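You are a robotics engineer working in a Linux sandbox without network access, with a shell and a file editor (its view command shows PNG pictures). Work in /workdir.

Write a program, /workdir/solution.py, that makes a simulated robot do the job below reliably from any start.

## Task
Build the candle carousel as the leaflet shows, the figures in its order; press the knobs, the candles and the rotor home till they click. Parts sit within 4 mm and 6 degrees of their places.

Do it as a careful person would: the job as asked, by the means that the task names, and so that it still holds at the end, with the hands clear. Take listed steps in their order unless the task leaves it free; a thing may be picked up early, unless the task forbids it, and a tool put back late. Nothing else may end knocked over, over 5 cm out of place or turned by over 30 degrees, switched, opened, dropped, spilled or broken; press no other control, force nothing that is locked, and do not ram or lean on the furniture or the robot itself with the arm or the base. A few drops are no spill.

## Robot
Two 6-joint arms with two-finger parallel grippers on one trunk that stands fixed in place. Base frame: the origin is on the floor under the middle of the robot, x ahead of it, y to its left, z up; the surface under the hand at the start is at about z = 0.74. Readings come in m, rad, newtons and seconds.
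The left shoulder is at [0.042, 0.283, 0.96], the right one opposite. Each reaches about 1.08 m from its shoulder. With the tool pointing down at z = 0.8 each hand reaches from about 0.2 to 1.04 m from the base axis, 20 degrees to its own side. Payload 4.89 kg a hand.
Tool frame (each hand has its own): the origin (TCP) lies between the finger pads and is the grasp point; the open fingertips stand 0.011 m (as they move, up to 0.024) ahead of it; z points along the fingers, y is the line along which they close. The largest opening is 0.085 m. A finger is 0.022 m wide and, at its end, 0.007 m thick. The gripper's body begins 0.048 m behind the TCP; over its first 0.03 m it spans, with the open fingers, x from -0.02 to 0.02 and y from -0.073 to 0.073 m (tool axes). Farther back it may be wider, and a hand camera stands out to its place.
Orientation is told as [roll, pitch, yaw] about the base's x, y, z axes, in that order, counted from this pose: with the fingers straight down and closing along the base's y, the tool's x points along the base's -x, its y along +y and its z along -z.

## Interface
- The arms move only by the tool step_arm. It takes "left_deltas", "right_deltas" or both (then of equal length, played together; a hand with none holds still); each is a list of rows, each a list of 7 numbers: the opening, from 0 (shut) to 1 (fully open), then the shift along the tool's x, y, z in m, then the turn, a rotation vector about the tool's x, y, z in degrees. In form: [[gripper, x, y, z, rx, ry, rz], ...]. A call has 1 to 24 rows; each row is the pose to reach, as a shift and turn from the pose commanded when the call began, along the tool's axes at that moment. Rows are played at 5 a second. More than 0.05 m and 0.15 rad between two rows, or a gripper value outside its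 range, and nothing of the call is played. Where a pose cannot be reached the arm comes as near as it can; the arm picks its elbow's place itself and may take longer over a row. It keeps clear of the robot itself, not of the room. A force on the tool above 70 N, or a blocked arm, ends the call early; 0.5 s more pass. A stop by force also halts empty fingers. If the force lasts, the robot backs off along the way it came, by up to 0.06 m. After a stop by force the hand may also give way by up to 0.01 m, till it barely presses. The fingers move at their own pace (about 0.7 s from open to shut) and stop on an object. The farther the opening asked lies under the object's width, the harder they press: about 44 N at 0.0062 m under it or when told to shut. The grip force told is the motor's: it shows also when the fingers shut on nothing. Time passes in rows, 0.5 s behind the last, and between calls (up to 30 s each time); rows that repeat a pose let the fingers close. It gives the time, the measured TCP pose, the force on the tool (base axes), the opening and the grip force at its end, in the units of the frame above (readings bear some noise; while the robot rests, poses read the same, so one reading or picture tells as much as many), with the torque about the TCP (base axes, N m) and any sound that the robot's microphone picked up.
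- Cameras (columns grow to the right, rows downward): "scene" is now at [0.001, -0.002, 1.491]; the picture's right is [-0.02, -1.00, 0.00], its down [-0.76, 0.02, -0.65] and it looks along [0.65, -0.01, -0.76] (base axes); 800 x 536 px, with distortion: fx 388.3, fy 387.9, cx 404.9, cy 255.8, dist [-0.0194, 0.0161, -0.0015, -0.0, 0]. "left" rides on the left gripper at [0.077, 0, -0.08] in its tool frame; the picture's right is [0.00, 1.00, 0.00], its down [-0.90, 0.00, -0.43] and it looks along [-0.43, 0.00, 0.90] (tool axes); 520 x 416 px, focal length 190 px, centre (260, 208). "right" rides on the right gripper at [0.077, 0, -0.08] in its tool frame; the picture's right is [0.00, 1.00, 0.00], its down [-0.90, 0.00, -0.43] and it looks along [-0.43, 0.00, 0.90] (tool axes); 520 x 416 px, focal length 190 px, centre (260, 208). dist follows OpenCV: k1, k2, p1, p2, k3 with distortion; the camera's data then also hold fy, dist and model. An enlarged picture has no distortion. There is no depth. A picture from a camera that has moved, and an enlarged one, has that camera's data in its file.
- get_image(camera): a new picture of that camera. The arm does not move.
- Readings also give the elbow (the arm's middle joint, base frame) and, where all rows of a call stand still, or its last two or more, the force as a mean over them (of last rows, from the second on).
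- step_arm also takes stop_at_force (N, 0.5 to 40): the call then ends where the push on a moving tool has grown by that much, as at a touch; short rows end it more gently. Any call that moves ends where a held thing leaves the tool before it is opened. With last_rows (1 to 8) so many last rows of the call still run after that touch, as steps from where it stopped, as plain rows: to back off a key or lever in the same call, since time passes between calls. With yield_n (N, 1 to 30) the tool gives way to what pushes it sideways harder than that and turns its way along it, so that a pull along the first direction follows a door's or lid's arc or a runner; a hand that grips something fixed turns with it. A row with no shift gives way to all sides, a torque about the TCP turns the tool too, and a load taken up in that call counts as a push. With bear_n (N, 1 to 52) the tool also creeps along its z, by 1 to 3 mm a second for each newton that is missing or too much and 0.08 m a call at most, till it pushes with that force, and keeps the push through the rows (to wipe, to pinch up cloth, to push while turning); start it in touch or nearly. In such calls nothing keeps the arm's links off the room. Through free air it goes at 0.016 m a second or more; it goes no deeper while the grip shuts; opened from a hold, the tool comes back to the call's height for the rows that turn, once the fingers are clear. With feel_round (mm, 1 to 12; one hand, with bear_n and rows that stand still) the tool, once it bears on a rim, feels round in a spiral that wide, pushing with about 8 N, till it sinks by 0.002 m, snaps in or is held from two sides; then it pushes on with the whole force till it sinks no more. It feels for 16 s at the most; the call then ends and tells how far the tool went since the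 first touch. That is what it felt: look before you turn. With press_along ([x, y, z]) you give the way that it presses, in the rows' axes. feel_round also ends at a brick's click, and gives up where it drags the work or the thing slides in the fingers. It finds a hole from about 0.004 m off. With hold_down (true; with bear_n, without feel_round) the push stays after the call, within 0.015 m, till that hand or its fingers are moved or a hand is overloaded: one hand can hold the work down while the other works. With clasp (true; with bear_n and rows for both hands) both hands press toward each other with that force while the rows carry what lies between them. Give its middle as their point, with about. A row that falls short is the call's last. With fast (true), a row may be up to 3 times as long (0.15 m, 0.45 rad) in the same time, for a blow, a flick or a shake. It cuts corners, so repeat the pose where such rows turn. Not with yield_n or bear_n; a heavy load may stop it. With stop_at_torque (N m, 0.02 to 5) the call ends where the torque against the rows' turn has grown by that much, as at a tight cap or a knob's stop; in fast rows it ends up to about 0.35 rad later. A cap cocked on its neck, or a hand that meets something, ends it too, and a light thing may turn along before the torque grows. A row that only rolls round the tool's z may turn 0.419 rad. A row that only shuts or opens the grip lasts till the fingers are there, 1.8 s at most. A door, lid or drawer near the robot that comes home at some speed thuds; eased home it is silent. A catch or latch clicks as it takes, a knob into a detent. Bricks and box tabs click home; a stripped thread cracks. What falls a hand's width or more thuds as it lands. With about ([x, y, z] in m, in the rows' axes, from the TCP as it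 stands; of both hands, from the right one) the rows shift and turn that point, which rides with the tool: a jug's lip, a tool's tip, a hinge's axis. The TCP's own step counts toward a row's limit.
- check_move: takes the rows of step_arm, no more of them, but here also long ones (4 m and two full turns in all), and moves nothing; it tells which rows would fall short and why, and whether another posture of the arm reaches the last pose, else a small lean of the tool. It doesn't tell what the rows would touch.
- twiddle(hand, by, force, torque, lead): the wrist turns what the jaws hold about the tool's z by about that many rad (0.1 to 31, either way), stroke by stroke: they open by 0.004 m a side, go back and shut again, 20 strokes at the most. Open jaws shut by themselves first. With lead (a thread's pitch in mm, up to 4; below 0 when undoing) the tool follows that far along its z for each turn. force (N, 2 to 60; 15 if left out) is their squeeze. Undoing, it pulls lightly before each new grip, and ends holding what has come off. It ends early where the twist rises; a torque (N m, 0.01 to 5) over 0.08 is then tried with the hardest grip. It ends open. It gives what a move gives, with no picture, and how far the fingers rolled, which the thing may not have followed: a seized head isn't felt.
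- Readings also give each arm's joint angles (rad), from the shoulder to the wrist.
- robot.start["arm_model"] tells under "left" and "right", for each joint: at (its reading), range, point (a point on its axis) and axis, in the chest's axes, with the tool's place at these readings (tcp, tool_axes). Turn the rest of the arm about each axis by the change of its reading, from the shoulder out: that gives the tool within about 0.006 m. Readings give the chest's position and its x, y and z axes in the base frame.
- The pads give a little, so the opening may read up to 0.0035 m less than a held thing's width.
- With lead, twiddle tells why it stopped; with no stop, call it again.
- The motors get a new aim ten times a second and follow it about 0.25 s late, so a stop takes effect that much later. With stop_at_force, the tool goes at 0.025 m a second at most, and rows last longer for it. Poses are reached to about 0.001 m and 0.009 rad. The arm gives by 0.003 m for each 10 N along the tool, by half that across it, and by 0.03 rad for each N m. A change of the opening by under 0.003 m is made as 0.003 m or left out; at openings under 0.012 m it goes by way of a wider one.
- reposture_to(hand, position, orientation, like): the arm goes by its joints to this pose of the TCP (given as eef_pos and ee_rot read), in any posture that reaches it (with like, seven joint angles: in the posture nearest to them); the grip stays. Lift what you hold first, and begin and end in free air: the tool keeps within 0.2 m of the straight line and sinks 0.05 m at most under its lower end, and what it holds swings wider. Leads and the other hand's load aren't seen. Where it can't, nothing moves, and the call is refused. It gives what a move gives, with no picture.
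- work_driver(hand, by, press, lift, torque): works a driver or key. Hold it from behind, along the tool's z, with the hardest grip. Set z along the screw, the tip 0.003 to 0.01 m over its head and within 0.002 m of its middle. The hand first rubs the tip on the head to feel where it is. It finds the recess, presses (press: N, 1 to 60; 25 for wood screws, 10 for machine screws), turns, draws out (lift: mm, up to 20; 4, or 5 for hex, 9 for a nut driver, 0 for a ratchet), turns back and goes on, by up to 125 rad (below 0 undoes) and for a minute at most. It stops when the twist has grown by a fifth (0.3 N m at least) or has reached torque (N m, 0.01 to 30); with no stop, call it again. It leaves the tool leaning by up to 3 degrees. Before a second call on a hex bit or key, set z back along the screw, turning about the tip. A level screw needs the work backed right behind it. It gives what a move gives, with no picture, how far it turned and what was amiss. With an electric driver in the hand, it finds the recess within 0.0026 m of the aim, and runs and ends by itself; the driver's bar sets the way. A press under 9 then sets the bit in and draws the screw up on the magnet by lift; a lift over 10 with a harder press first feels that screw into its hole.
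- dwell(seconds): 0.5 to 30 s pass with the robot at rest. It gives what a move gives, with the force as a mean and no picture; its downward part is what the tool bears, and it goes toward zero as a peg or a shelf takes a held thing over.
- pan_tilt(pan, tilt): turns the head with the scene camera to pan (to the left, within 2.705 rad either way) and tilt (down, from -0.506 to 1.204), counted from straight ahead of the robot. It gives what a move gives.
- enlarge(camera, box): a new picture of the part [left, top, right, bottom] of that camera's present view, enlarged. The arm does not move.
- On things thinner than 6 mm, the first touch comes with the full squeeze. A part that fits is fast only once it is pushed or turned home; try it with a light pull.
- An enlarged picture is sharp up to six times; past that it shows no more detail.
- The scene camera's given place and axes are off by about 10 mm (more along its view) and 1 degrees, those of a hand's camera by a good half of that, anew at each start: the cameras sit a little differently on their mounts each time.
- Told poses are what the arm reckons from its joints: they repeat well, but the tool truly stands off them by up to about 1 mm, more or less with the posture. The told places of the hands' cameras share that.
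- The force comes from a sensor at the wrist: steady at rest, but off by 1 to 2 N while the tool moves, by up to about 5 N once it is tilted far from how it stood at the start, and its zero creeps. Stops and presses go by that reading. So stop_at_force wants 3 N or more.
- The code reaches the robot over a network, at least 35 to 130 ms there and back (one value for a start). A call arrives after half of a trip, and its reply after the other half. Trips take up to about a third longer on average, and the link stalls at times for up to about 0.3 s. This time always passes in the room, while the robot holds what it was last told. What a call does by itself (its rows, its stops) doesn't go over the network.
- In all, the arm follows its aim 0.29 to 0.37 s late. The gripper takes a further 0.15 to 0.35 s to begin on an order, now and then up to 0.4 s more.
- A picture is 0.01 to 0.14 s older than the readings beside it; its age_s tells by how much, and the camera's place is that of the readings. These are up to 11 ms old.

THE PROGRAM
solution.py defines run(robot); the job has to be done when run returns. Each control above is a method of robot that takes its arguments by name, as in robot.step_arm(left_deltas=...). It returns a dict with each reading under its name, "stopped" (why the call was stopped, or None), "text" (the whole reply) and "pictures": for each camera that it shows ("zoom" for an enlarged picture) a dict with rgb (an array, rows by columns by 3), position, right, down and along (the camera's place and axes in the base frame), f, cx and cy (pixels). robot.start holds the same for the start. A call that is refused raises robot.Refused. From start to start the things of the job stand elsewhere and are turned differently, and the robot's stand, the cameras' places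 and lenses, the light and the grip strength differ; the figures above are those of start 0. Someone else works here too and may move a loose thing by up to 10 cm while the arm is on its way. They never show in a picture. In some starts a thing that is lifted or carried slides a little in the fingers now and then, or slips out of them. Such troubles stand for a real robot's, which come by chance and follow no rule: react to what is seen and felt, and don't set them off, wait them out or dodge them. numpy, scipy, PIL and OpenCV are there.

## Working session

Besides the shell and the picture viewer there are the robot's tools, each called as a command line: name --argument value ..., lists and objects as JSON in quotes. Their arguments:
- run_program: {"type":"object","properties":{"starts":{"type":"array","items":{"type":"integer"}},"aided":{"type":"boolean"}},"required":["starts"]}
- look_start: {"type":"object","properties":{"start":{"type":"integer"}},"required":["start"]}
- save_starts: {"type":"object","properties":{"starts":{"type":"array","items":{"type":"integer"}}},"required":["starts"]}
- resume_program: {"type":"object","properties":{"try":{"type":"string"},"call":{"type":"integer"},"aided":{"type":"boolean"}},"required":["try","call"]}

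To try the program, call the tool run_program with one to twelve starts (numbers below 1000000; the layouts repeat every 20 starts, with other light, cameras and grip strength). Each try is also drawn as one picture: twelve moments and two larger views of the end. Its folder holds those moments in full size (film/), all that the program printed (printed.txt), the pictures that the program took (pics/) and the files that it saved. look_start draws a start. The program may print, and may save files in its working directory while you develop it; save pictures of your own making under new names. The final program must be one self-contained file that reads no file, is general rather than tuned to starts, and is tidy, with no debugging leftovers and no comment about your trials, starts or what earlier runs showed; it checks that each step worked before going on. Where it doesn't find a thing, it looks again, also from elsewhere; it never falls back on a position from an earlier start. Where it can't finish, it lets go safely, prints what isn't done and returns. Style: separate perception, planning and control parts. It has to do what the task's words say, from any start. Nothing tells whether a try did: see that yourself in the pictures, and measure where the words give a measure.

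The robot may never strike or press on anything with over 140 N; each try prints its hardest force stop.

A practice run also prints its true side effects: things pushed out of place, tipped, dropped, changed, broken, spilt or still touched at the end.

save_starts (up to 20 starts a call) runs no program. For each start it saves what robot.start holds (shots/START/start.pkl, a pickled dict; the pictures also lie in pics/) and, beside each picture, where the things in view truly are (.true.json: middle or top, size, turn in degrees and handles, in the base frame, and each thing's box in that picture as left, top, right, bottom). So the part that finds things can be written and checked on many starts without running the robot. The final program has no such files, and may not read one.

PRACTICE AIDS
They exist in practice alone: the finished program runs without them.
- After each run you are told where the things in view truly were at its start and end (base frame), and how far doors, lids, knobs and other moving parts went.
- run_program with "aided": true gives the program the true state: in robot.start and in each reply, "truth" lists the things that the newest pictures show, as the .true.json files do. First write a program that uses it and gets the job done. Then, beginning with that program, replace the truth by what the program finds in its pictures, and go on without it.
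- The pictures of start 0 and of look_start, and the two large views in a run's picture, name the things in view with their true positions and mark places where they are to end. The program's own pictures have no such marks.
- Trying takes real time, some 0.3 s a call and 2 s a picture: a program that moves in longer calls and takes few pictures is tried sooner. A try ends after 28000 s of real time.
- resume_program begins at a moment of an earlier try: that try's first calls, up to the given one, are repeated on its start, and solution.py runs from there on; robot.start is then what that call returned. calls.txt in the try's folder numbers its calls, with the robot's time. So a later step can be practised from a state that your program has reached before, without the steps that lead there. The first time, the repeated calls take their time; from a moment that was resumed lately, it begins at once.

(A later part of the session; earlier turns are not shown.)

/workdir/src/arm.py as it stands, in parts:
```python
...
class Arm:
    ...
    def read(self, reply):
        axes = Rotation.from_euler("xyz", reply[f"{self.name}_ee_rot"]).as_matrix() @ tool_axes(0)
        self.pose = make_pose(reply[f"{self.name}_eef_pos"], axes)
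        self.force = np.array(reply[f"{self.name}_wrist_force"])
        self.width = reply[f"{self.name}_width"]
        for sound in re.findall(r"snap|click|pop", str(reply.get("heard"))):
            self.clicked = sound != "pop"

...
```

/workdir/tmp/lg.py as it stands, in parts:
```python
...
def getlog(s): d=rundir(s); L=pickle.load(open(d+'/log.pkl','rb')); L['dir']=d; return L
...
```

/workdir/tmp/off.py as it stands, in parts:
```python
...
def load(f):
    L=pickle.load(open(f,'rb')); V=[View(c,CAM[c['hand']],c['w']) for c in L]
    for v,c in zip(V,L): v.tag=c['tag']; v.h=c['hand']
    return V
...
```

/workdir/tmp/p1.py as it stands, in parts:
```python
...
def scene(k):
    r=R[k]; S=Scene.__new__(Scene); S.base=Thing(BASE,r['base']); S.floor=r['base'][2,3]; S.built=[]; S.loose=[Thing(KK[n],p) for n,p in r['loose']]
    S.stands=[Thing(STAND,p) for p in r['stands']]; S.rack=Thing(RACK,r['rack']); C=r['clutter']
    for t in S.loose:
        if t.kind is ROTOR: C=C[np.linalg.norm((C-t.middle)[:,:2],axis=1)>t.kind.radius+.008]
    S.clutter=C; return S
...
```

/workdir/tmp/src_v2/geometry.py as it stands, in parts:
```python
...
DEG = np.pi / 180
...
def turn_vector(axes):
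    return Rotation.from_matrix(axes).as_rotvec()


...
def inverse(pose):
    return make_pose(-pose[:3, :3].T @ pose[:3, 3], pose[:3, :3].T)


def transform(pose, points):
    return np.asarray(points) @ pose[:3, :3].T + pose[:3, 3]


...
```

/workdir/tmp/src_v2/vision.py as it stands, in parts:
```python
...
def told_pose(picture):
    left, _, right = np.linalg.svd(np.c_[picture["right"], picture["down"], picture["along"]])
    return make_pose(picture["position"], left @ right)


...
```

```bash
cd /workdir; awk '/STEP 0/,/STEP 15/' runs/022_start26/full.txt | grep -v "fit#" | cut -c1-170 | head -230
```

```text
[57] STEP 0 bearing 
[57]  plan bearing left pick -0/-0/0 place 1/0/-0 cost 0.2 
[81]   sink True F [0.1 0.1 0. ] part [ 0.1  0.1 20.9]
[82]   play 1 6 True F [0.3 0.2 0.2] w19.2 err [ 0.1  0.3 -0.4] part [ 0.2  0.1 21. ]
[83]   play 8 6 False F [0.  0.1 1. ] w19.2 err [ 0.   0.4 -0. ] part [ 0.1  0.2 18.2]
[92]   home bearing [ 0.2  0.3  0.3 -0.2 -0.1  0.2]
[92]  built bearing [0.2 0.3 0. ] lean 0.3
[92] STEP 1 spindle 
[92]  plan spindle left pick -53/30/0 place -59/30/0 cost 0.4 
[115]   sink True F [ 1.4 -1.5  0.2] part [ 0.1  0.2 33. ]
[116]   play 3 6 True F [ 1.5 -0.7  0.4] w5.9 err [ 0.  -0.4  0.5] part [ 0.3 -0.  26.9]
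[117]   play 7 6 False F [ 1.7 -0.9  2.6] w5.9 err [ 0.1 -0.2  0. ] part [ 0.3 -0.  23.4]
[126]   home spindle [ 0.9 -0.5 -0.  -0.1  0.  90. ]
[126]  built spindle [ 0.9 -0.5  0. ] lean 0.1
[126] STEP 2 turntable 
[126]  plan turntable left pick -127/42/0 place -104/42/0 cost 0.9 
[149]   sink True F [ 0.5  0.1 -0.8] part [  0.8   0.3 195.2]
[156]   sink True F [ 0.6  0.8 -1.1] part [  1.1   0.1 174.9]
[158]   play 43 6 True F [ 0.3  0.4 -0.3] w16.7 err [-0.1 -0.3  0.1] part [ 1.  -0.7 47.4]
[159]   play 7 6 False F [0.1 0.  0.4] w16.7 err [0.  0.4 0. ] part [ 1.1  0.  44.4]
[168]   home turntable [-0.2 -0.3  1.1  0.   0.5 -5.5]
[168]  built turntable [-0.2 -0.3  0. ] lean 0.4
[168] STEP 3 gnome 
[168]  plan gnome right pick 90/15/0 place 90/15/0 cost 1.0 STAGING
[187]   play 8 4 False F [ 0.3  0.5 -0.5] w23.2 err [ 0.2 -0.3  0. ] part [ -17.8 -242.     0.4]
[190]  plan gnome right pick 60/35/0 place 56/35/0 cost 0.8 
[212]   peg height 50.3
[216]   sink False F [-3.4 -1.9  0.6] part [-19.7 -30.5  57.1]
[219]   peg height 48.8
[223]   sink True F [-2.   0.  -1.1] part [-18.9 -31.3  56. ]
[224]   peg height 45.8
[229]   peg height 49.8
[233]   sink True F [-1.9 -0.6 -1.1] part [-19.  -30.2  56.8]
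[234]   peg height 46.8
[239]   peg height 48.3
[243]   sink True F [-1.5 -0.1 -0.9] part [-19.9 -30.   57.1]
[244]   peg height 46.3
[249]   peg height 48.8
[253]   sink True F [-1.4 -0.2 -1.5] part [-20.6 -31.7  56.3]
[254]   peg height 49.3
[264]   home gnome [ -1.   -0.1   1.5  -0.1   0.7 -90.1]
[264]  built gnome [-1.  -0.1 -0. ] lean 7.1
[264] STEP 4 snowman 
[264]  plan snowman right pick 120/35/0 place -63/31/6 cost 2.7 
[288]   peg height 52.9
[292]   sink True F [-1.4  0.9  0.8] part [-17.3  29.9  59.1]
[293]   peg height 52.4
[303]   home snowman [-0.2 -0.3  2.  -0.3 -1.2 89.3]
[303]  built snowman [-0.2 -0.3 -0. ] lean 5.3
[303] STEP 5 fir 
[303]  plan fir right pick -105/35/0 place 178/31/-3 cost 1.1 
[326]   peg height 52.5
[330]   sink True F [2.8 0.7 0. ] part [34.6 -3.4 59.2]
[331]   peg height 52.4
[341]   home fir [  -0.4    0.2    1.     0.9   -1.3 -165.2]
[341]  built fir [-0.4  0.2 -0. ] lean 4.1
[341] STEP 6 post 
[341]  plan post right pick -38/-0/0 place -44/0/-0 cost 0.3 
[365]   sink True F [ 0.2  0.5 -0.3] part [74.  -0.6 28.1]
[366]   play 3 6 True F [ 0.5  0.  -0.7] w16.1 err [-0.  -0.1  0. ] part [74.2 -0.1 21.4]
[367]   play 8 6 False F [0.1 0.2 0.3] w16.1 err [ 0.2 -0.2  0. ] part [74.4 -0.3 19.4]
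[376]   home post [ 0.2  0.2  0.1 -0.   0.2 90. ]
[376]  built post [0.2 0.2 0. ] lean 0.2
[376] STEP 7 post 
[376]  plan post right pick -128/-0/0 place -134/0/0 cost 0.4 
[402]   sink True F [0.4 0.4 0.4] part [-74.2  -1.2  27.8]
[403]   play 3 6 True F [ 0.6 -0.1 -0.1] w16.1 err [-0.1 -0.5 -0.4] part [-74.   -0.8  21. ]
[404]   play 8 6 False F [0.4 0.3 0.3] w16.1 err [-0.1 -0.7  0. ] part [-74.1  -0.8  18.8]
[413]   home post [-0.1  0.2  0.5  0.  -0.2 89.8]
[413]  built post [-0.1  0.2  0. ] lean 0.1
[413] STEP 8 crossbar 
[413]  plan crossbar right pick -175/-0/0 place -179/-0/0 cost 1.0 
[438]   sink True F [ 0.7  0.3 -0.1] part [ -5.6 -12.6 194.5]
[445]   sink True F [ 0.5  0.7 -0.2] part [  0.   -0.1 166.1]
[448]   sink False F [0.9 0.6 2. ] part [ -8.1  -0.7 163.5]
[453]   sink False F [0.8 0.7 1.7] part [ -8.   -1.9 163.5]
[458]   sink False F [0.3 0.9 2.7] part [ -9.   -0.9 163.6]
[463]   sink False F [0.4 0.6 2.6] part [ -6.9  -1.  163.5]
[468]   sink False F [0.5 0.6 2.2] part [ -7.7   0.7 163.5]
[473]   sink False F [0.4 0.8 2.5] part [ -9.4  -2.1 163.8]
[480]   sink False F [0.6 0.6 2.4] part [ -6.5  -2.2 163.7]
[485]   sink False F [0.8 0.8 3.7] part [ -8.8   0.9 163.7]
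[490]   sink False F [0.1 0.6 2.4] part [-10.1  -0.2 163.9]
[497]   sink False F [0.4 0.4 2.7] part [ -8.2  -3.  163.6]
[503]   sink False F [0.2 0.6 2. ] part [ -6.7   0.7 163.6]
[510]   sink False F [0.7 0.7 2.8] part [-10.7  -1.1 163.8]
[515]   sink False F [0.8 0.2 2.3] part [ -5.7  -0.7 163.6]
[521]   sink False F [0.1 0.2 2.9] part [ -7.7  -1.6 163.5]
[528]   sink False F [0.9 0.2 2.5] part [ -9.6  -1.2 163.8]
[534]   sink False F [0.4 0.  2.8] part [ -8.4   2.2 163.7]
Trouble: the crossbar does not go in.
[556]   home spindle [ 0.4  0.4  0.1 -1.2 -0.2 89.9]
[556]   home turntable [-0.3  0.5  2.2 -1.8 -0.5 -3.1]
[556]   home gnome [ -0.    0.2   0.7  -1.1  -0.1 -90.1]
[556]   home snowman [ 0.6 -0.4  2.3 -0.8 -0.2 89.3]
[556]   home fir [   1.4    0.3   -0.1    0.5   -0.4 -165.2]
[556]   home post [ 0.5 -0.2 -0.2 -0.1 -0.1 90. ]
[556]   home post [-0.1  0.1  0.1 -0.1  0.  89.8]
[556]  recovered; loose: [('rotor', [759.0, 93.0, 761.0], 0), ('knob', [718.0, -165.0, 749.0], 90), ('knob', [627.0, -304.0, 749.0], 90)]  ['crossbar']
[556] STEP 8 crossbar 
[571]   sink True F [0.5 0.6 0.6] part [ -8.6   3.7 194.2]
[577]   sink True F [0.9 0.3 0. ] part [  0.6  -0.  165.5]
[583]   sink True F [0.5 0.2 0.1] part [ -0.2   1.2 159.8]
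[584]   play 5 6 True F [ 0.4 -0.3 -0.2] w23.9 err [ 0.1 -0.2  0.3] part [  0.2   0.3 147.7]
[585]   play 7 6 False F [ 0.3 -0.1  0.9] w23.9 err [0.2 0.3 0. ] part [  0.2   0.8 145.1]
[594]   home crossbar [   0.5    0.4   -0.9   -0.2   -1.6 -179.9]
[594]  built crossbar [0.5 0.4 0. ] lean 1.1
[594] STEP 9 knob 
[594]  plan knob right pick 116/-20/0 place 136/69/-1 cost 0.8 
[618]   sink False F [2.6 1.1 6.2] part [ 73.8   1.5 166.1]
[624]   sink True F [ 3.7  0.6 -0.3] part [ 73.    0.8 163. ]
[625]   play 2 6 True F [ 2.9  0.6 -0.1] w18.0 err [-0.1 -0.3 -0.3] part [ 72.8   0.5 157.2]
[626]   play 8 6 False F [2.4 0.9 1.5] w18.0 err [-0.  -0.2  0. ] part [ 72.9   0.6 154.8]
[627]   play 2  True F [2.5 1.1 6.2] w18.0 err [ 0.1 -0.3  1.3] part [ 73.    0.6 154.6]
[628]   play 2  True F [2.7 0.7 9.8] w18.0 err [ 0.4 -0.4  2.6] part [ 73.3   0.5 154.4]
[629]   play 2  True F [ 2.6  0.9 13.1] w18.0 err [ 0.8 -0.3  4.1] part [ 73.7   0.7 154.5]
[630]   ! heard: snap
[630]   play 2  True F [ 2.7  0.8 15.7] w18.0 err [ 0.9 -0.8  4.6] part [ 73.7   0.2 153.5]
[639]   home knob [-0.3 -0.4 -0.5  0.1 -0.6 44.9]
[639]  built knob [-0.3 -0.4  0. ] lean 0.5
[639] STEP 10 knob 
[639]  plan knob right pick 44/-20/0 place -90/70/0 cost 0.9 
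[664]   sink True F [0.  2.3 3.3] part [-73.6   0.1 163.5]
[665]   play 2 6 True F [-0.5  1.9  3.7] w18.0 err [ 0.1 -0.1  0. ] part [-73.5   0.  157.4]
[666]   play 8 6 False F [0.1 1.8 4.9] w18.0 err [ 0.1  0.2 -0. ] part [-73.5   0.3 154.9]
[667]   play 2  True F [-0.5  1.8 10.3] w18.0 err [0.1 0.4 1.3] part [-73.5   0.5 154.8]
[668]   play 2  True F [ 0.   2.2 14.4] w18.0 err [-0.   0.7  2.6] part [-73.6   0.7 154.7]
[669]   play 2  True F [ 0.   2.2 18.6] w18.0 err [0.1 0.5 4.1] part [-73.5   0.5 154.7]
[670]   ! heard: snap
[670]   play 2  True F [ 0.1  2.7 22.5] w18.0 err [-0.4  0.8  4.6] part [-73.9   0.7 153.8]
[679]   home knob [ -0.4  -0.   -0.4   0.4  -0.1 180. ]
[679]  built knob [-0.4 -0.   0. ] lean 0.4
[679] STEP 11 candle 
[679]  plan candle right pick -173/15/-0 place -119/15/0 cost 0.5 
[702]   sink False F [1.1 0.3 1.9] part [52.5 62.5 31. ]
[708]   sink False F [0.7 0.3 2.6] part [53.5 63.6 31.6]
[714]   sink False F [0.1 0.1 3.5] part [51.8 63.5 31.7]
[719]   sink False F [0.2 0.2 2.7] part [53.7 62.4 30.8]
[727]   sink True F [ 1.4  0.4 -0.2] part [52.9 61.8 28. ]
[728]   play 3 6 True F [0.6 0.7 0.3] w13.9 err [0.3 0.2 0.6] part [52.9 61.6 22. ]
[729]   play 8 6 False F [0.6 1.1 1.1] w13.9 err [ 0.4  0.6 -0. ] part [52.9 61.9 20.2]
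[730]   play 2  True F [0.5 0.8 2.9] w13.9 err [0.5 0.7 1.5] part [53.  62.  20.2]
[731]   play 2  True F [-0.1  0.2  7.5] w13.9 err [0.7 0.9 2.9] part [53.2 62.2 20.1]
[732]   play 2  True F [ 0.4 -0.5  9.8] w13.9 err [0.6 1.  4.3] part [53.3 62.3 20. ]
[733]   play 2  True F [ 0.  -1.4 14.6] w13.9 err [0.6 1.1 5.7] part [53.3 62.3 19.9]
[734]   ! heard: snap
[734]   play 2  True F [ 0.  -2.7 14.4] w13.9 err [0.6 0.8 6.2] part [53.1 62.1 18.9]
[743]   home candle [  0.2  -0.4   0.4  -0.4   0.3 149.9]
[743]  built candle [ 0.2 -0.4 -0. ] lean 0.4
[743] STEP 12 candle 
[743]  plan candle right pick -98/15/0 place -74/15/0 cost 0.4 
[766]   sink False F [-0.6 -0.1  2.8] part [-52.7  62.8  30.4]
[771]   sink False F [-0.9 -0.5  4.4] part [-53.3  63.   30.8]
[776]   sink False F [-1.1 -0.6  5.5] part [-51.4  63.4  31. ]
[784]   sink True F [-0.4  0.2  0.1] part [-52.7  62.5  27.4]
[785]   play 2 6 True F [-1.   0.5  0.4] w13.6 err [-0.   0.8  0.6] part [-52.2  62.3  22. ]
[786]   play 8 6 False F [-0.5  0.3  1.2] w13.6 err [-0.2  1.1 -0. ] part [-52.4  62.6  20. ]
[787]   play 2  True F [-0.9  0.4  2.8] w13.6 err [-0.2  1.2  1.5] part [-52.4  62.7  20. ]
[788]   play 2  True F [-1.   0.7  7.4] w13.6 err [-0.1  0.9  2.9] part [-52.2  62.5  19.9]
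[789]   play 2  True F [-2.3 -1.2 10.8] w13.6 err [-0.   1.4  4.3] part [-52.2  62.7  19.8]
[790]   ! heard: snap
[790]   play 2  True F [-2.9 -0.8 11.7] w13.6 err [-0.3  0.7  4.8] part [-52.5  62.2  18.8]
[799]   home candle [ -0.    0.1   0.8  -0.4  -0.1 120. ]
[799]  built candle [-0.   0.1  0. ] lean 0.3
[799] STEP 13 candle 
[799]  plan candle right pick 52/30/0 place 46/30/-0 cost 0.4 
[825]   sink True F [-2.   0.  -1.2] part [-52.6 -63.   27.8]
[826]   play 3 6 True F [-1.8 -0.5 -0.7] w13.9 err [-0.2 -0.3 -0.2] part [-52.8 -63.2  21.2]
[827]   play 8 6 False F [-1.7 -0.6 -0.4] w13.9 err [-0.4 -0.3 -0. ] part [-53.  -63.2  19.8]
[828]   play 2  True F [-1.3 -0.3  1.6] w13.9 err [-0.5 -0.3  1.5] part [-53.  -63.1  19.8]
[829]   play 2  True F [-2.3 -0.7  7. ] w13.9 err [-0.4 -0.4  2.9] part [-52.8 -63.2  19.7]
[830]   play 2  True F [-3.  -0.9  9.7] w13.9 err [-0.4 -0.5  4.3] part [-52.8 -63.2  19.6]
[831]   ! heard: snap
[831]   play 2  True F [-3.7 -3.9 13.1] w13.9 err [-0.5 -0.4  4.8] part [-53.2 -63.2  18.6]
[840]   home candle [ 0.4  0.7  0.  -0.1 -0.2 90.1]
[840]  built candle [0.4 0.7 0. ] lean 0.2
[840] STEP 14 candle 
[840]  plan candle right pick 127/15/0 place 121/15/-0 cost 0.4 
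[862]   sink False F [-1.  -0.4  4.3] part [ 53.  -63.3  31. ]
[867]   sink False F [0.1 0.1 0.1] part [ 52.  -62.1  31.2]
[871]   sink False F [ 0.2 -0.1  0. ] part [ 53.7 -62.3  31.6]
[877]   sink True F [ 0.7  0.3 -1.3] part [ 51.8 -63.5  27.9]
[878]   play 3 6 True F [ 0.4  0.3 -1.1] w13.6 err [ 0.1 -0.   0.8] part [ 52.  -63.7  22.2]
[879]   play 8 6 False F [ 1.3  0.1 -0.7] w13.6 err [ 0.1 -0.   0. ] part [ 52.  -63.7  20. ]
[880]   play 2  True F [0.4 0.  1.3] w13.6 err [ 0.1 -0.   1.4] part [ 52.  -63.7  19.9]
[881]   play 2  True F [-1.   0.   6.6] w13.6 err [ 0.3 -0.   2.8] part [ 52.1 -63.6  19.8]
[882]   play 2  True F [-1.5 -0.1  9.2] w13.6 err [ 0.4 -0.3  4.3] part [ 52.2 -63.8  19.8]
[883]   ! heard: snap
[883]   play 2  True F [-4.   0.1 11.8] w13.6 err [0.  0.2 4.7] part [ 51.7 -63.5  18.7]
[892]   home candle [ 0.3  0.3  0.6  0.3 -0.4 89.8]
[892]  built candle [0.3 0.3 0. ] lean 0.4
[892] STEP 15 rotor 
```

```bash
cd /workdir; ls shots/0/pics | head; python -c "
import json,glob
f=sorted(glob.glob('shots/0/pics/*scene.true.json'))[0]
d=json.load(open(f)); print(json.dumps(d)[:1500])"; awk '/STEP 3/,/STEP 4/' runs/022_start20/full.txt | cut -c1-250 | head -60
```

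```text
000_left.json
000_left.png
000_left.true.json
000_right.json
000_right.png
000_right.true.json
000_scene.json
000_scene.png
000_scene.true.json
{"time_s": 0.0, "things": [{"name": "carousel base", "centre": [0.595, 0.048, 0.756], "size": [0.2, 0.2, 0.032], "yaw": -180.0, "tilt": 0, "foot_top_z": [0.74, 0.772], "box": [329, 252, 414, 322]}, {"name": "spindle bearing", "centre": [0.435, -0.036, 0.749], "size": [0.02, 0.02, 0.018], "yaw": -100.0, "tilt": 0, "foot_top_z": [0.74, 0.758], "box": [406, 338, 415, 350]}, {"name": "carousel spindle", "centre": [0.751, -0.215, 0.832], "size": [0.016, 0.016, 0.175], "yaw": 96.0, "tilt": 0, "foot_top_z": [0.745, 0.92], "box": [470, 184, 484, 235]}, {"name": "carousel turntable", "centre": [0.536, 0.242, 0.752], "size": [0.104, 0.099, 0.025], "yaw": 62.0, "tilt": 0, "foot_top_z": [0.74, 0.765], "box": [262, 290, 310, 329]}, {"name": "wooden fir", "centre": [0.525, -0.183, 0.766], "size": [0.024, 0.024, 0.052], "yaw": -50.0, "tilt": 0, "foot_top_z": [0.74, 0.792], "box": [468, 296, 479, 313]}, {"name": "wooden snowman", "centre": [0.454, -0.135, 0.763], "size": [0.024, 0.024, 0.047], "yaw": 124.0, "tilt": 0, "foot_top_z": [0.74, 0.787], "box": [451, 323, 463, 341]}, {"name": "wooden gnome", "centre": [0.405, -0.149, 0.766], "size": [0.024, 0.024, 0.052], "yaw": 91.0, "tilt": 0, "foot_top_z": [0.74, 0.792], "box": [460, 345, 472, 363]}, {"name": "carousel post", "centre": [0.744, -0.147, 0.819], "size": [0.017, 0.017, 0.148], "yaw": 96.0, "tilt": 0, "foot_top_z": [0.745, 0.893], "box": [445, 195, 455, 238]}, {"name": "carousel post", "centre": [0.758, -0.284, 0.819], "size": [0.017,
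[228] STEP 3 gnome 
[228]  plan gnome left pick -45/35/-0 place 64/34/0 cost 1.1 
[232]   fit#35 sharpen gnome q0.97 [0.3 0.5 0.8 0.  0.  0. ]
[232]   fit#36 measure_resting gnome q0.97 [-0. -0. -0. -0.  0. -0.]
[235]   fit#37 take gnome q0.96 [ 0.1 -0.1  0.3  0.   0.   0. ]
[235]   fit#38 take gnome q0.95 [-0.1  0.1  0.2  0.   0.   0. ]
[237]   fit#39 measure_gripped gnome q0.75 [ 0.2  0.5 -0.  -0.   0.1  0. ]
[244]   fit#40 sharpen base q0.95 [-0.6 -0.   0.7 -0.  -0.  -0. ]
[244]   fit#41 measure_seated spindle q0.96 [-0.2  0.1  0.   0.   0.6 -0. ]
[244]   fit#42 measure_seated turntable q0.81 [ 0.4  0.4  0.   0.4 -0.6 -0. ]
[246]   fit#43 refined gnome q0.84 [ 0.   0.  -0.1  0.   0.  -0. ]
[246]   fit#44 refined gnome q0.97 [ 0.4  0.8 -0.3  0.9 -0.4 -0. ]
[247]   fit#45 measure_seated turntable q0.73 [ 0.1 -0.   0.   0.   0.1 -0.1]
[251]   peg height 51.2
[255]   sink False F [-1.5 -2.4  3. ] part [-15.6 -31.3  58. ]
[260]   peg height 47.7
[264]   sink True F [-0.2  1.5  0.8] part [-15.5 -29.   57.3]
[265]   peg height 46.1
[273]   ! stopped in row 3 (left hand): the held thing left the tool; the commanded pose is now the measured one
Trouble: the arm did not arrive.
[273]  recovered; loose: [('crossbar', [755.0, 57.0, 745.0], 0), ('rotor', [708.0, 252.0, 761.0], 0), ('snowman', [454.0, -135.0, 763.0], 0), ('fir', [525.0, -182.0, 763.0], 0), ('knob', [415.0, -73.0, 748.0], 90), ('knob', [434.0, -267.0, 748.0], 90
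[273] STEP 4 snowman t=370
```

```bash
cd /workdir; for s in 21 23; do echo == $s; awk '/STEP 3/,/Trouble/' runs/022_start$s/full.txt | grep -v "fit#" | cut -c1-200 | head -70; done; cat tmp/st.py tmp/ed.py
```

```text
== 21
[245] STEP 3 gnome 
[245]  plan gnome left pick 15/25/0 place -3/25/-0 cost 1.7 
[266]   peg height 50.1
[270]   sink True F [ 1.  -0.5  0.1] part [18.6 28.  57.3]
[271]   peg height 51.1
[281]   home gnome [  0.2  -0.2   1.6   0.1   0.7 -45. ]
[281]  built gnome [ 0.2 -0.2  0. ] lean 5.7
[281] STEP 4 snowman 
[281]  plan snowman right pick -60/35/0 place -109/34/6 cost 1.4 
[304]   peg height 52.9
[308]   sink True F [-0.2 -1.5 -0.6] part [ 16.3 -31.2  58.3]
[309]   peg height 47.3
[313]   peg height 50.4
[317]   sink True F [ 0.2 -1.4 -0.9] part [ 15.1 -31.   57.4]
[318]   peg height 47.4
[323]   peg height 50.4
[327]   sink True F [ 0.6 -1.6 -0.6] part [ 15.7 -29.8  58.3]
[328]   peg height 47.3
[333]   peg height 50.4
[337]   sink True F [ 0.3 -1.6 -0.3] part [ 17.  -30.5  57.3]
[338]   peg height 45.8
[342]   peg height 48.8
[346]   sink True F [ 0.2 -1.  -0.3] part [ 14.5 -30.7  57.7]
[347]   peg height 46.3
[352]   peg height 48.9
[356]   sink True F [ 0.  -1.2 -0.8] part [ 16.4 -29.7  58.1]
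[357]   peg height 46.8
[362]   peg height 49.3
[366]   sink True F [-0.2 -1.5 -0.4] part [ 14.9 -29.3  58.1]
[367]   peg height 46.8
[372]   peg height 48.8
[376]   sink True F [-0.2 -1.5 -0.5] part [ 15.9 -32.6  58.1]
[377]   peg height 47.3
Trouble: the spindle is not where it was put.
== 23
[261] STEP 3 gnome 
[261]  plan gnome left pick -0/25/0 place -2/28/-2 cost 0.7 
[284]   peg height 48.1
[287]   sink False F [-3.1 -1.2  4.4] part [ 8.6 35.6 56.6]
[290]   peg height 48.0
[294]   sink True F [-1.  -1.1  2.6] part [ 8.5 33.9 54.5]
[295]   peg height 41.8
[299]   peg height 41.8
[303]   sink True F [-1.1 -1.2  2.1] part [ 9.6 33.7 54.5]
[304]   peg height 41.8
[305]   play 6 4 False F [-0.9 -1.2  3.9] w22.8 err [ 0.6 -0.1  0.1] part [ 9.6 33.9 53.6]
Trouble: the spindle is not where it was put.
# offline: exec the dev build and load a state pickle
import os,sys; os.environ['OMP_NUM_THREADS']='1'
import types
M=types.ModuleType('<run_path>'); sys.modules['<run_path>']=M
exec(compile(open('/workdir/solution.py').read(),'solution.py','exec'),M.__dict__)
globals().update({k:v for k,v in M.__dict__.items() if not k.startswith('__')})
class _PX: n=0; last=None
PX[0]=_PX()
def state(run,i):
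    return U_(open('/workdir/runs/%s/state_%s.pkl'%(run,i),'rb')).load()[1]
def getlog(s): return pickle.load(open('/workdir/runs/%s/log.pkl'%s,'rb'))
def pose_at(L,n,name):
    r=[e for e in L['log'] if e[0]<=n and e[1]!='enlarge'][-1][3]
    return make_pose(r[name+'_eef_pos'],Rotation.from_euler('xyz',r[name+'_ee_rot']).as_matrix()@tool_axes(0))
def sub(f,a,b,n=1):
    f='/workdir/'+f; t=open(f).read(); assert t.count(a)>=1,(f,a); open(f,'w').write(t.replace(a,b,n))
def redef(f,start,end,new):
    """replace from the line starting with `start` up to (not including) `end` (None: EOF)"""
    f='/workdir/'+f; t=open(f).read(); i=t.index(start); j=t.index(end,i+1) if end else len(t); open(f,'w').write(t[:i]+new+t[j:])
```

```bash
cd /workdir; cat tmp/pp.py; cat tmp/lg.py; python tmp/pp.py 022_start21 296 320
```

```text
exec(open('/workdir/tmp/lg.py').read().split("if __name__")[0])
L=getlog(sys.argv[1]); lo,hi=int(sys.argv[2]),int(sys.argv[3]); sc=float(sys.argv[4]) if len(sys.argv)>4 else .75
ims=[]
for n in sorted(L['pics']):
    if lo<=n<=hi:
        im=cv2.resize(picture(L,n),None,fx=sc,fy=sc,interpolation=cv2.INTER_AREA); e=[x for x in L['log'] if x[0]==n][0]
        cv2.putText(im,'n%d %s'%(n,e[2].get('camera')),(4,16),0,.5,(255,255,0),2); ims.append(im)
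sheet(ims,int(sys.argv[5]) if len(sys.argv)>5 else 4)
import sys,os; os.environ['OMP_NUM_THREADS']='1'; os.environ['OPENBLAS_NUM_THREADS']='1'
sys.path.insert(0,'/workdir/src')
from planner import *
import pickle,time,glob,json
np.set_printoptions(precision=2,suppress=True,linewidth=190)
KINDS={k.name:k for k in list(globals().values()) if isinstance(k,Kind)}
def rundir(s): return sorted(glob.glob('/workdir/runs/%s*'%s))[-1] if not os.path.isdir('/workdir/runs/'+s) else '/workdir/runs/'+s
def getlog(s): d=rundir(s); L=pickle.load(open(d+'/log.pkl','rb')); L['dir']=d; return L
def picfile(d,n):
    f=glob.glob(d+'/pics/%03d_*.png'%n); return f[0] if f else None
def picture(L,n): return cv2.imdecode(L['pics'][n],1) if 'pics' in L else cv2.imread(sorted(glob.glob(L['dir']+'/pics/*_zoom.png'))[[e[0] for e in L['log'] if e[1]=='enlarge'].index(n)])
def mkview(L,r,cam=None):
    if cam is None:
        cam=Camera.__new__(Camera); cam.mount=r['mount']; cam.correction=r['corr'].copy(); cam.table_tone=r['tone']
    v=View(dict(r['pic'],rgb=picture(L,r['n'])[...,::-1].copy()),cam,r['opening'],r['load'] and Thing(KINDS[r['load'][0]],r['load'][1])); v.n=r['n']; return v
def getfit(L,i):
    F=L['fits'][i]; return F,[mkview(L,r) for r in F['views']],Thing(KINDS[F['kind']],F['pose'],F['q']),[Thing(KINDS[k],p) for k,p in F['others']]
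def overlay(v,things,scale=1,others=(),text=''):
    im=cv2.resize(v.rgb[...,::-1],None,fx=scale,fy=scale,interpolation=cv2.INTER_CUBIC).copy()
    for t in things:
        P,T=v.outline(t.kind,t.pose,others)
        if not len(P): continue
        W=transform(t.pose,P); uv=v.project(W); _,g,c=v.match(W,T@t.pose[:3,:3].T,2)
        for p,ok in zip(uv,(c>.5)&(abs(g)<1.3)): cv2.circle(im,tuple(np.round(((p+.5)*scale-.5)*8).astype(int)),8,(0,255,0) if ok else (255,0,255),-1,cv2.LINE_AA,3)
    cv2.putText(im,text,(4,16),0,.5,(255,255,0),2)
    return im
def sheet(ims,cols,f='/workdir/tmp/a.png'):
    h=max(i.shape[0] for i in ims); w=max(i.shape[1] for i in ims); M=np.zeros((-(-len(ims)//cols)*h,min(cols,len(ims))*w,3),np.uint8)
    for k,i in enumerate(ims): M[k//cols*h:k//cols*h+i.shape[0],k%cols*w:k%cols*w+i.shape[1]]=i
    cv2.imwrite(f,M)
def vec(T): return np.r_[T[:3,3]*1000,turn_vector(T[:3,:3])/DEG]
def dvec(a,b): return np.r_[(b[:3,3]-a[:3,3])*1000,turn_vector(b[:3,:3]@a[:3,:3].T)/DEG]
if __name__=='__main__' and len(sys.argv)>2 and sys.argv[0].endswith('lg.py'):
    L=getlog(sys.argv[1]); ims=[]
    for a in sys.argv[2:]:
        i,*w=a.split(':'); F,V,t,o=getfit(L,int(i))
        for k,v in enumerate(V):
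            if not w or str(k) in w[0]: ims.append(overlay(v,[t],1,o,'#%s %s %s q%.2f n%d'%(i,F['who'],F['kind'],F['q'],v.n)))
    sheet(ims,3 if len(ims)!=4 else 2)
```

View /workdir/tmp/a.png

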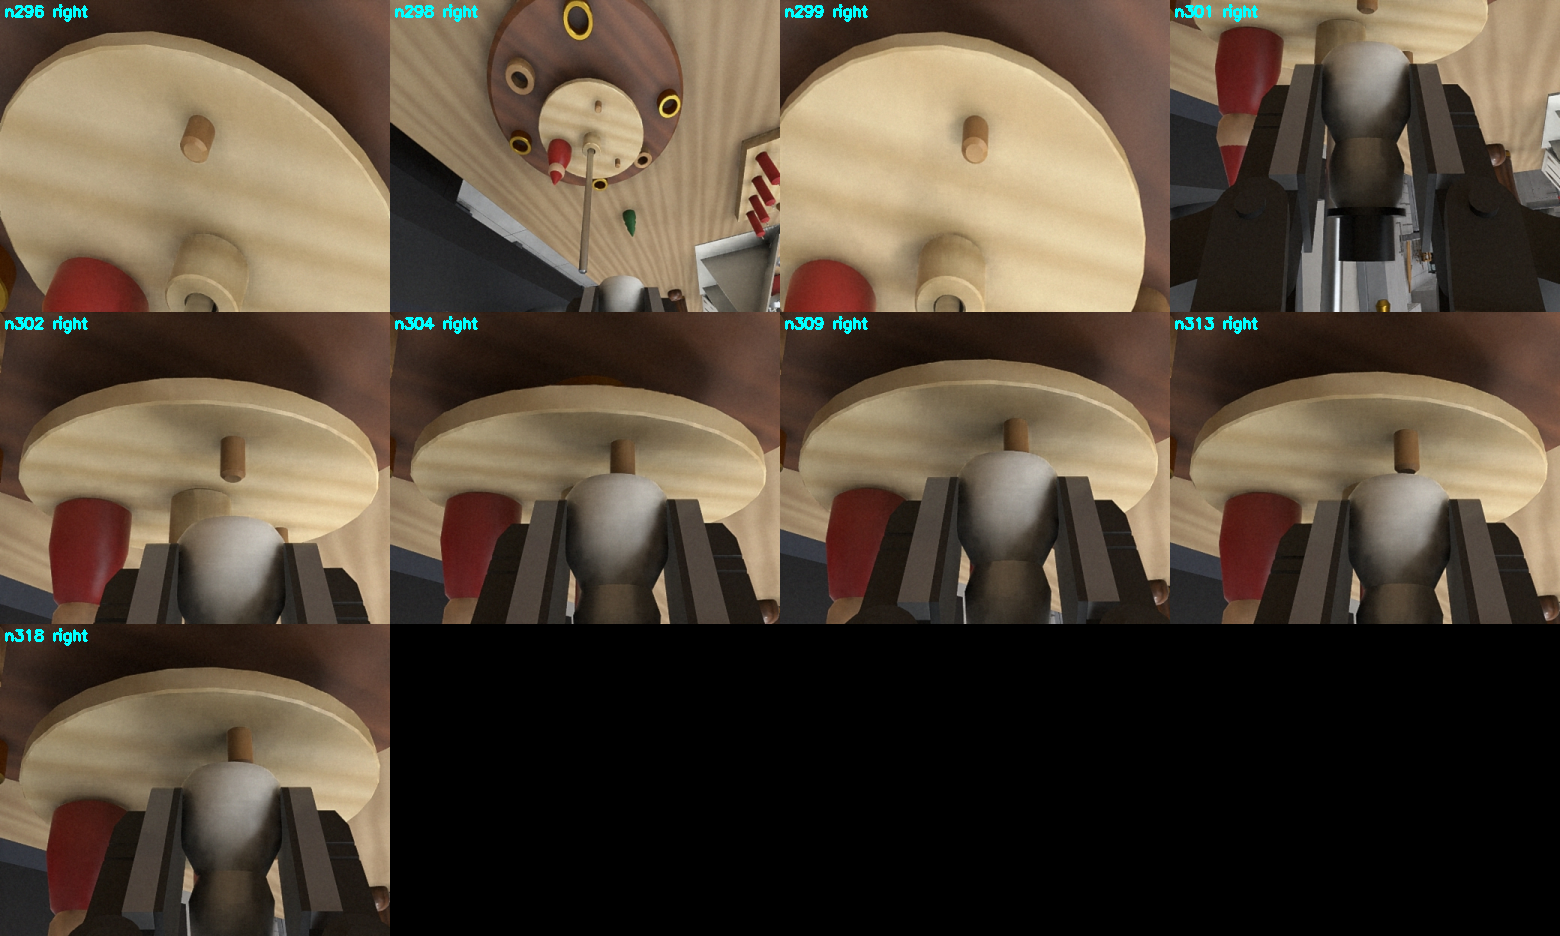

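```bash
cd /workdir; cat > tmp/h1.py <<'E'
exec(open('/workdir/tmp/lg.py').read().split("if __name__")[0])
for d in sorted(glob.glob('/workdir/runs/02[0-2]_start*'))+sorted(glob.glob('/workdir/runs/01[6-9]_start*')):
    try: L=getlog(os.path.basename(d))
    except Exception as e: continue
    F=L.get('fits',[])
    for i,f in enumerate(F):
        if f['kind'] in sys.argv[1:] and f['who'] in('measure_gripped','refined'):
            r=f['views'][0]; tool=told_pose(r['pic'])@inverse(r['mount'])
            a,b=f['prior'],f['pose']
            ax=a[:3,2]; y=tool[:3,1]; x=np.cross(y,ax); 
            d3=(b[:3,3]-a[:3,3])*1000; rv=turn_vector(b[:3,:3]@a[:3,:3].T)/DEG
            print(os.path.basename(d),i,f['who'][:9],f['kind'],'q%.2f'%f['q'],'x,y,up',np.array([d3@x,d3@y,d3@ax]),'swing %.1f'%(rv@y),'cam x',(transform(inverse(a),told_pose(r['pic'])[:3,3])@(inverse(a)[:3,:3]@x)*1000).round())
E
python tmp/h1.py gnome snowman fir | cut -c1-130 | head -70
```

```text
022_start20 39 measure_g gnome q0.75 x,y,up [-0.17  0.5  -0.03] swing 0.0 cam x -118.0
022_start20 43 refined gnome q0.84 x,y,up [ 0.02  0.01 -0.09] swing -0.0 cam x -118.0
022_start20 44 refined gnome q0.97 x,y,up [ 0.94 -0.01 -0.27] swing -1.0 cam x -118.0
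022_start20 50 measure_g snowman q0.87 x,y,up [-0.76  0.39 -0.04] swing 0.1 cam x -118.0
022_start20 56 refined snowman q0.88 x,y,up [ 0.    0.03 -0.09] swing -0.0 cam x -117.0
022_start20 57 refined snowman q0.89 x,y,up [ 0.17  0.03 -0.15] swing -0.1 cam x -117.0
022_start21 39 measure_g gnome q0.86 x,y,up [ 0.73 -0.71  0.  ] swing 0.0 cam x -108.0
022_start21 43 refined gnome q0.96 x,y,up [-0.01 -0.1   0.01] swing 0.0 cam x -109.0
022_start21 44 refined gnome q0.96 x,y,up [-0.3  -0.11  0.1 ] swing 0.2 cam x -109.0
022_start21 54 measure_g snowman q0.55 x,y,up [-1.11  0.48 -0.03] swing 0.1 cam x -120.0
022_start21 58 refined snowman q0.64 x,y,up [ 0.01  0.03 -0.16] swing -0.0 cam x -119.0
022_start21 59 refined snowman q0.86 x,y,up [ 0.78  0.05 -0.57] swing 0.6 cam x -119.0
022_start23 42 measure_g gnome q0.98 x,y,up [ 0.09 -0.11 -0.  ] swing -0.0 cam x -108.0
022_start23 46 refined gnome q0.99 x,y,up [ 0.02 -0.01  0.01] swing -0.0 cam x -108.0
022_start23 47 refined gnome q0.98 x,y,up [ 0.27 -0.01 -0.01] swing -0.4 cam x -108.0
022_start26 39 measure_g gnome q0.94 x,y,up [-0.81  0.36  0.  ] swing 0.0 cam x -97.0
022_start26 40 refined gnome q0.93 x,y,up [0.   0.03 0.01] swing 0.0 cam x -96.0
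022_start26 41 refined gnome q0.94 x,y,up [-0.27  0.03  0.38] swing -0.4 cam x -96.0
022_start26 46 measure_g gnome q0.90 x,y,up [-1.63  0.36 -0.03] swing 0.0 cam x -119.0
022_start26 50 refined gnome q0.92 x,y,up [ 0.    0.03 -0.02] swing -0.0 cam x -117.0
022_start26 51 refined gnome q0.95 x,y,up [0.17 0.03 0.01] swing -0.8 cam x -117.0
022_start26 61 measure_g snowman q0.90 x,y,up [-1.33  0.33  0.  ] swing 0.0 cam x -119.0
022_start26 65 refined snowman q0.88 x,y,up [-0.01  0.04  0.02] swing 0.0 cam x -117.0
022_start26 66 refined snowman q0.90 x,y,up [-0.47  0.04 -0.12] swing 1.3 cam x -117.0
022_start26 76 measure_g fir q0.97 x,y,up [ 0.32  0.34 -0.01] swing 0.0 cam x -118.0
022_start26 80 refined fir q0.95 x,y,up [ 0.01  0.03 -0.07] swing -0.0 cam x -119.0
022_start26 81 refined fir q0.99 x,y,up [ 0.49  0.03 -0.26] swing 0.1 cam x -119.0
016_start6 16 measure_g gnome q0.89 x,y,up [-0.53  0.65  0.  ] swing -0.0 cam x -96.0
016_start6 17 refined gnome q0.88 x,y,up [0.01 0.06 0.  ] swing -0.0 cam x -95.0
016_start6 18 refined gnome q0.88 x,y,up [0.22 0.06 0.04] swing -0.6 cam x -95.0
016_start6 23 measure_g gnome q0.70 x,y,up [-0.08  0.66  0.03] swing -0.0 cam x -118.0
016_start6 27 refined gnome q0.82 x,y,up [0.   0.08 0.06] swing -0.0 cam x -118.0
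016_start6 28 refined gnome q0.91 x,y,up [-0.37  0.07  0.36] swing -0.9 cam x -118.0
016_start6 38 measure_g snowman q0.85 x,y,up [-0.91  0.56 -0.06] swing 0.1 cam x -118.0
016_start6 42 refined snowman q0.88 x,y,up [-0.01  0.07 -0.1 ] swing 0.0 cam x -117.0
016_start6 43 refined snowman q0.87 x,y,up [-0.02  0.07 -0.17] swing 0.2 cam x -117.0
016_start6 53 measure_g fir q0.84 x,y,up [1.11 0.69 0.01] swing -0.0 cam x -118.0
016_start6 57 refined fir q0.39 x,y,up [ 0.02 -0.06  0.05] swing -0.0 cam x -119.0
016_start6 58 refined fir q0.51 x,y,up [ 1.54 -0.05 -0.08] swing -0.4 cam x -119.0
```

```bash
cd /workdir; cat tmp/show.py; python - <<'E'
import pickle
L=pickle.load(open('/workdir/runs/007_start0/log.pkl','rb'))
print(type(L), [e.get('tag') if isinstance(e,dict) else e[0] for e in L][:120])
E
```

```text
import sys,pickle,cv2,numpy as np
L=pickle.load(open(sys.argv[1],'rb')); cols=int(sys.argv[2]); sc=float(sys.argv[3]); tags=sys.argv[4:]
ims=[]
for k,c in enumerate(L):
    if c['tag'] in tags or str(k) in tags:
        im=cv2.resize(c['rgb'][...,::-1],None,fx=sc,fy=sc,interpolation=cv2.INTER_AREA).copy(); cv2.putText(im,f"{k} {c['tag']}",(5,18),0,.55,(255,255,0),2); ims.append(im)
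while len(ims)%cols: ims.append(ims[0]*0)
cv2.imwrite('tmp/a.png',np.vstack([np.hstack(ims[i:i+cols]) for i in range(0,len(ims),cols)]))
<class 'list'> ['base', 'base', 'base', 'base', 'base', 'base', 'bearing_side', 'bearing_top', 'bearing_held', 'bearing_show', 'bearing_under', 'fir_side', 'fir_top', 'fir_held', 'fir_show', 'fir_under', 'snowman_side', 'snowman_top', 'snowman_held', 'snowman_show', 'snowman_under', 'gnome_side', 'gnome_top', 'gnome_held', 'gnome_show', 'gnome_under', 'knob_side', 'knob_top', 'knob_held', 'knob_show', 'knob_under', 'candle_side', 'candle_top', 'candle_held', 'candle_show', 'candle_under', 'spindle_side', 'spindle_top', 'spindle_held', 'spindle_show', 'spindle_foot', 'spindle_under', 'post_side', 'post_top', 'post_held', 'post_show', 'post_foot', 'post_under', 'turntable_side', 'turntable_top', 'turntable_held', 'turntable_show', 'turntable_under', 'rotor_side', 'rotor_top', 'rotor_held', 'rotor_show', 'rotor_under', 'bar', 'bar', 'bar']
```

```bash
cd /workdir; python tmp/show.py runs/007_start0/log.pkl 3 1 fir_under snowman_under gnome_under bearing_under bearing_top turntable_under; cp tmp/a.png tmp/b.png; python tmp/lg.py 022_start21 54 58 59 44 56:0 60:2
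```

```text
(no output)
```

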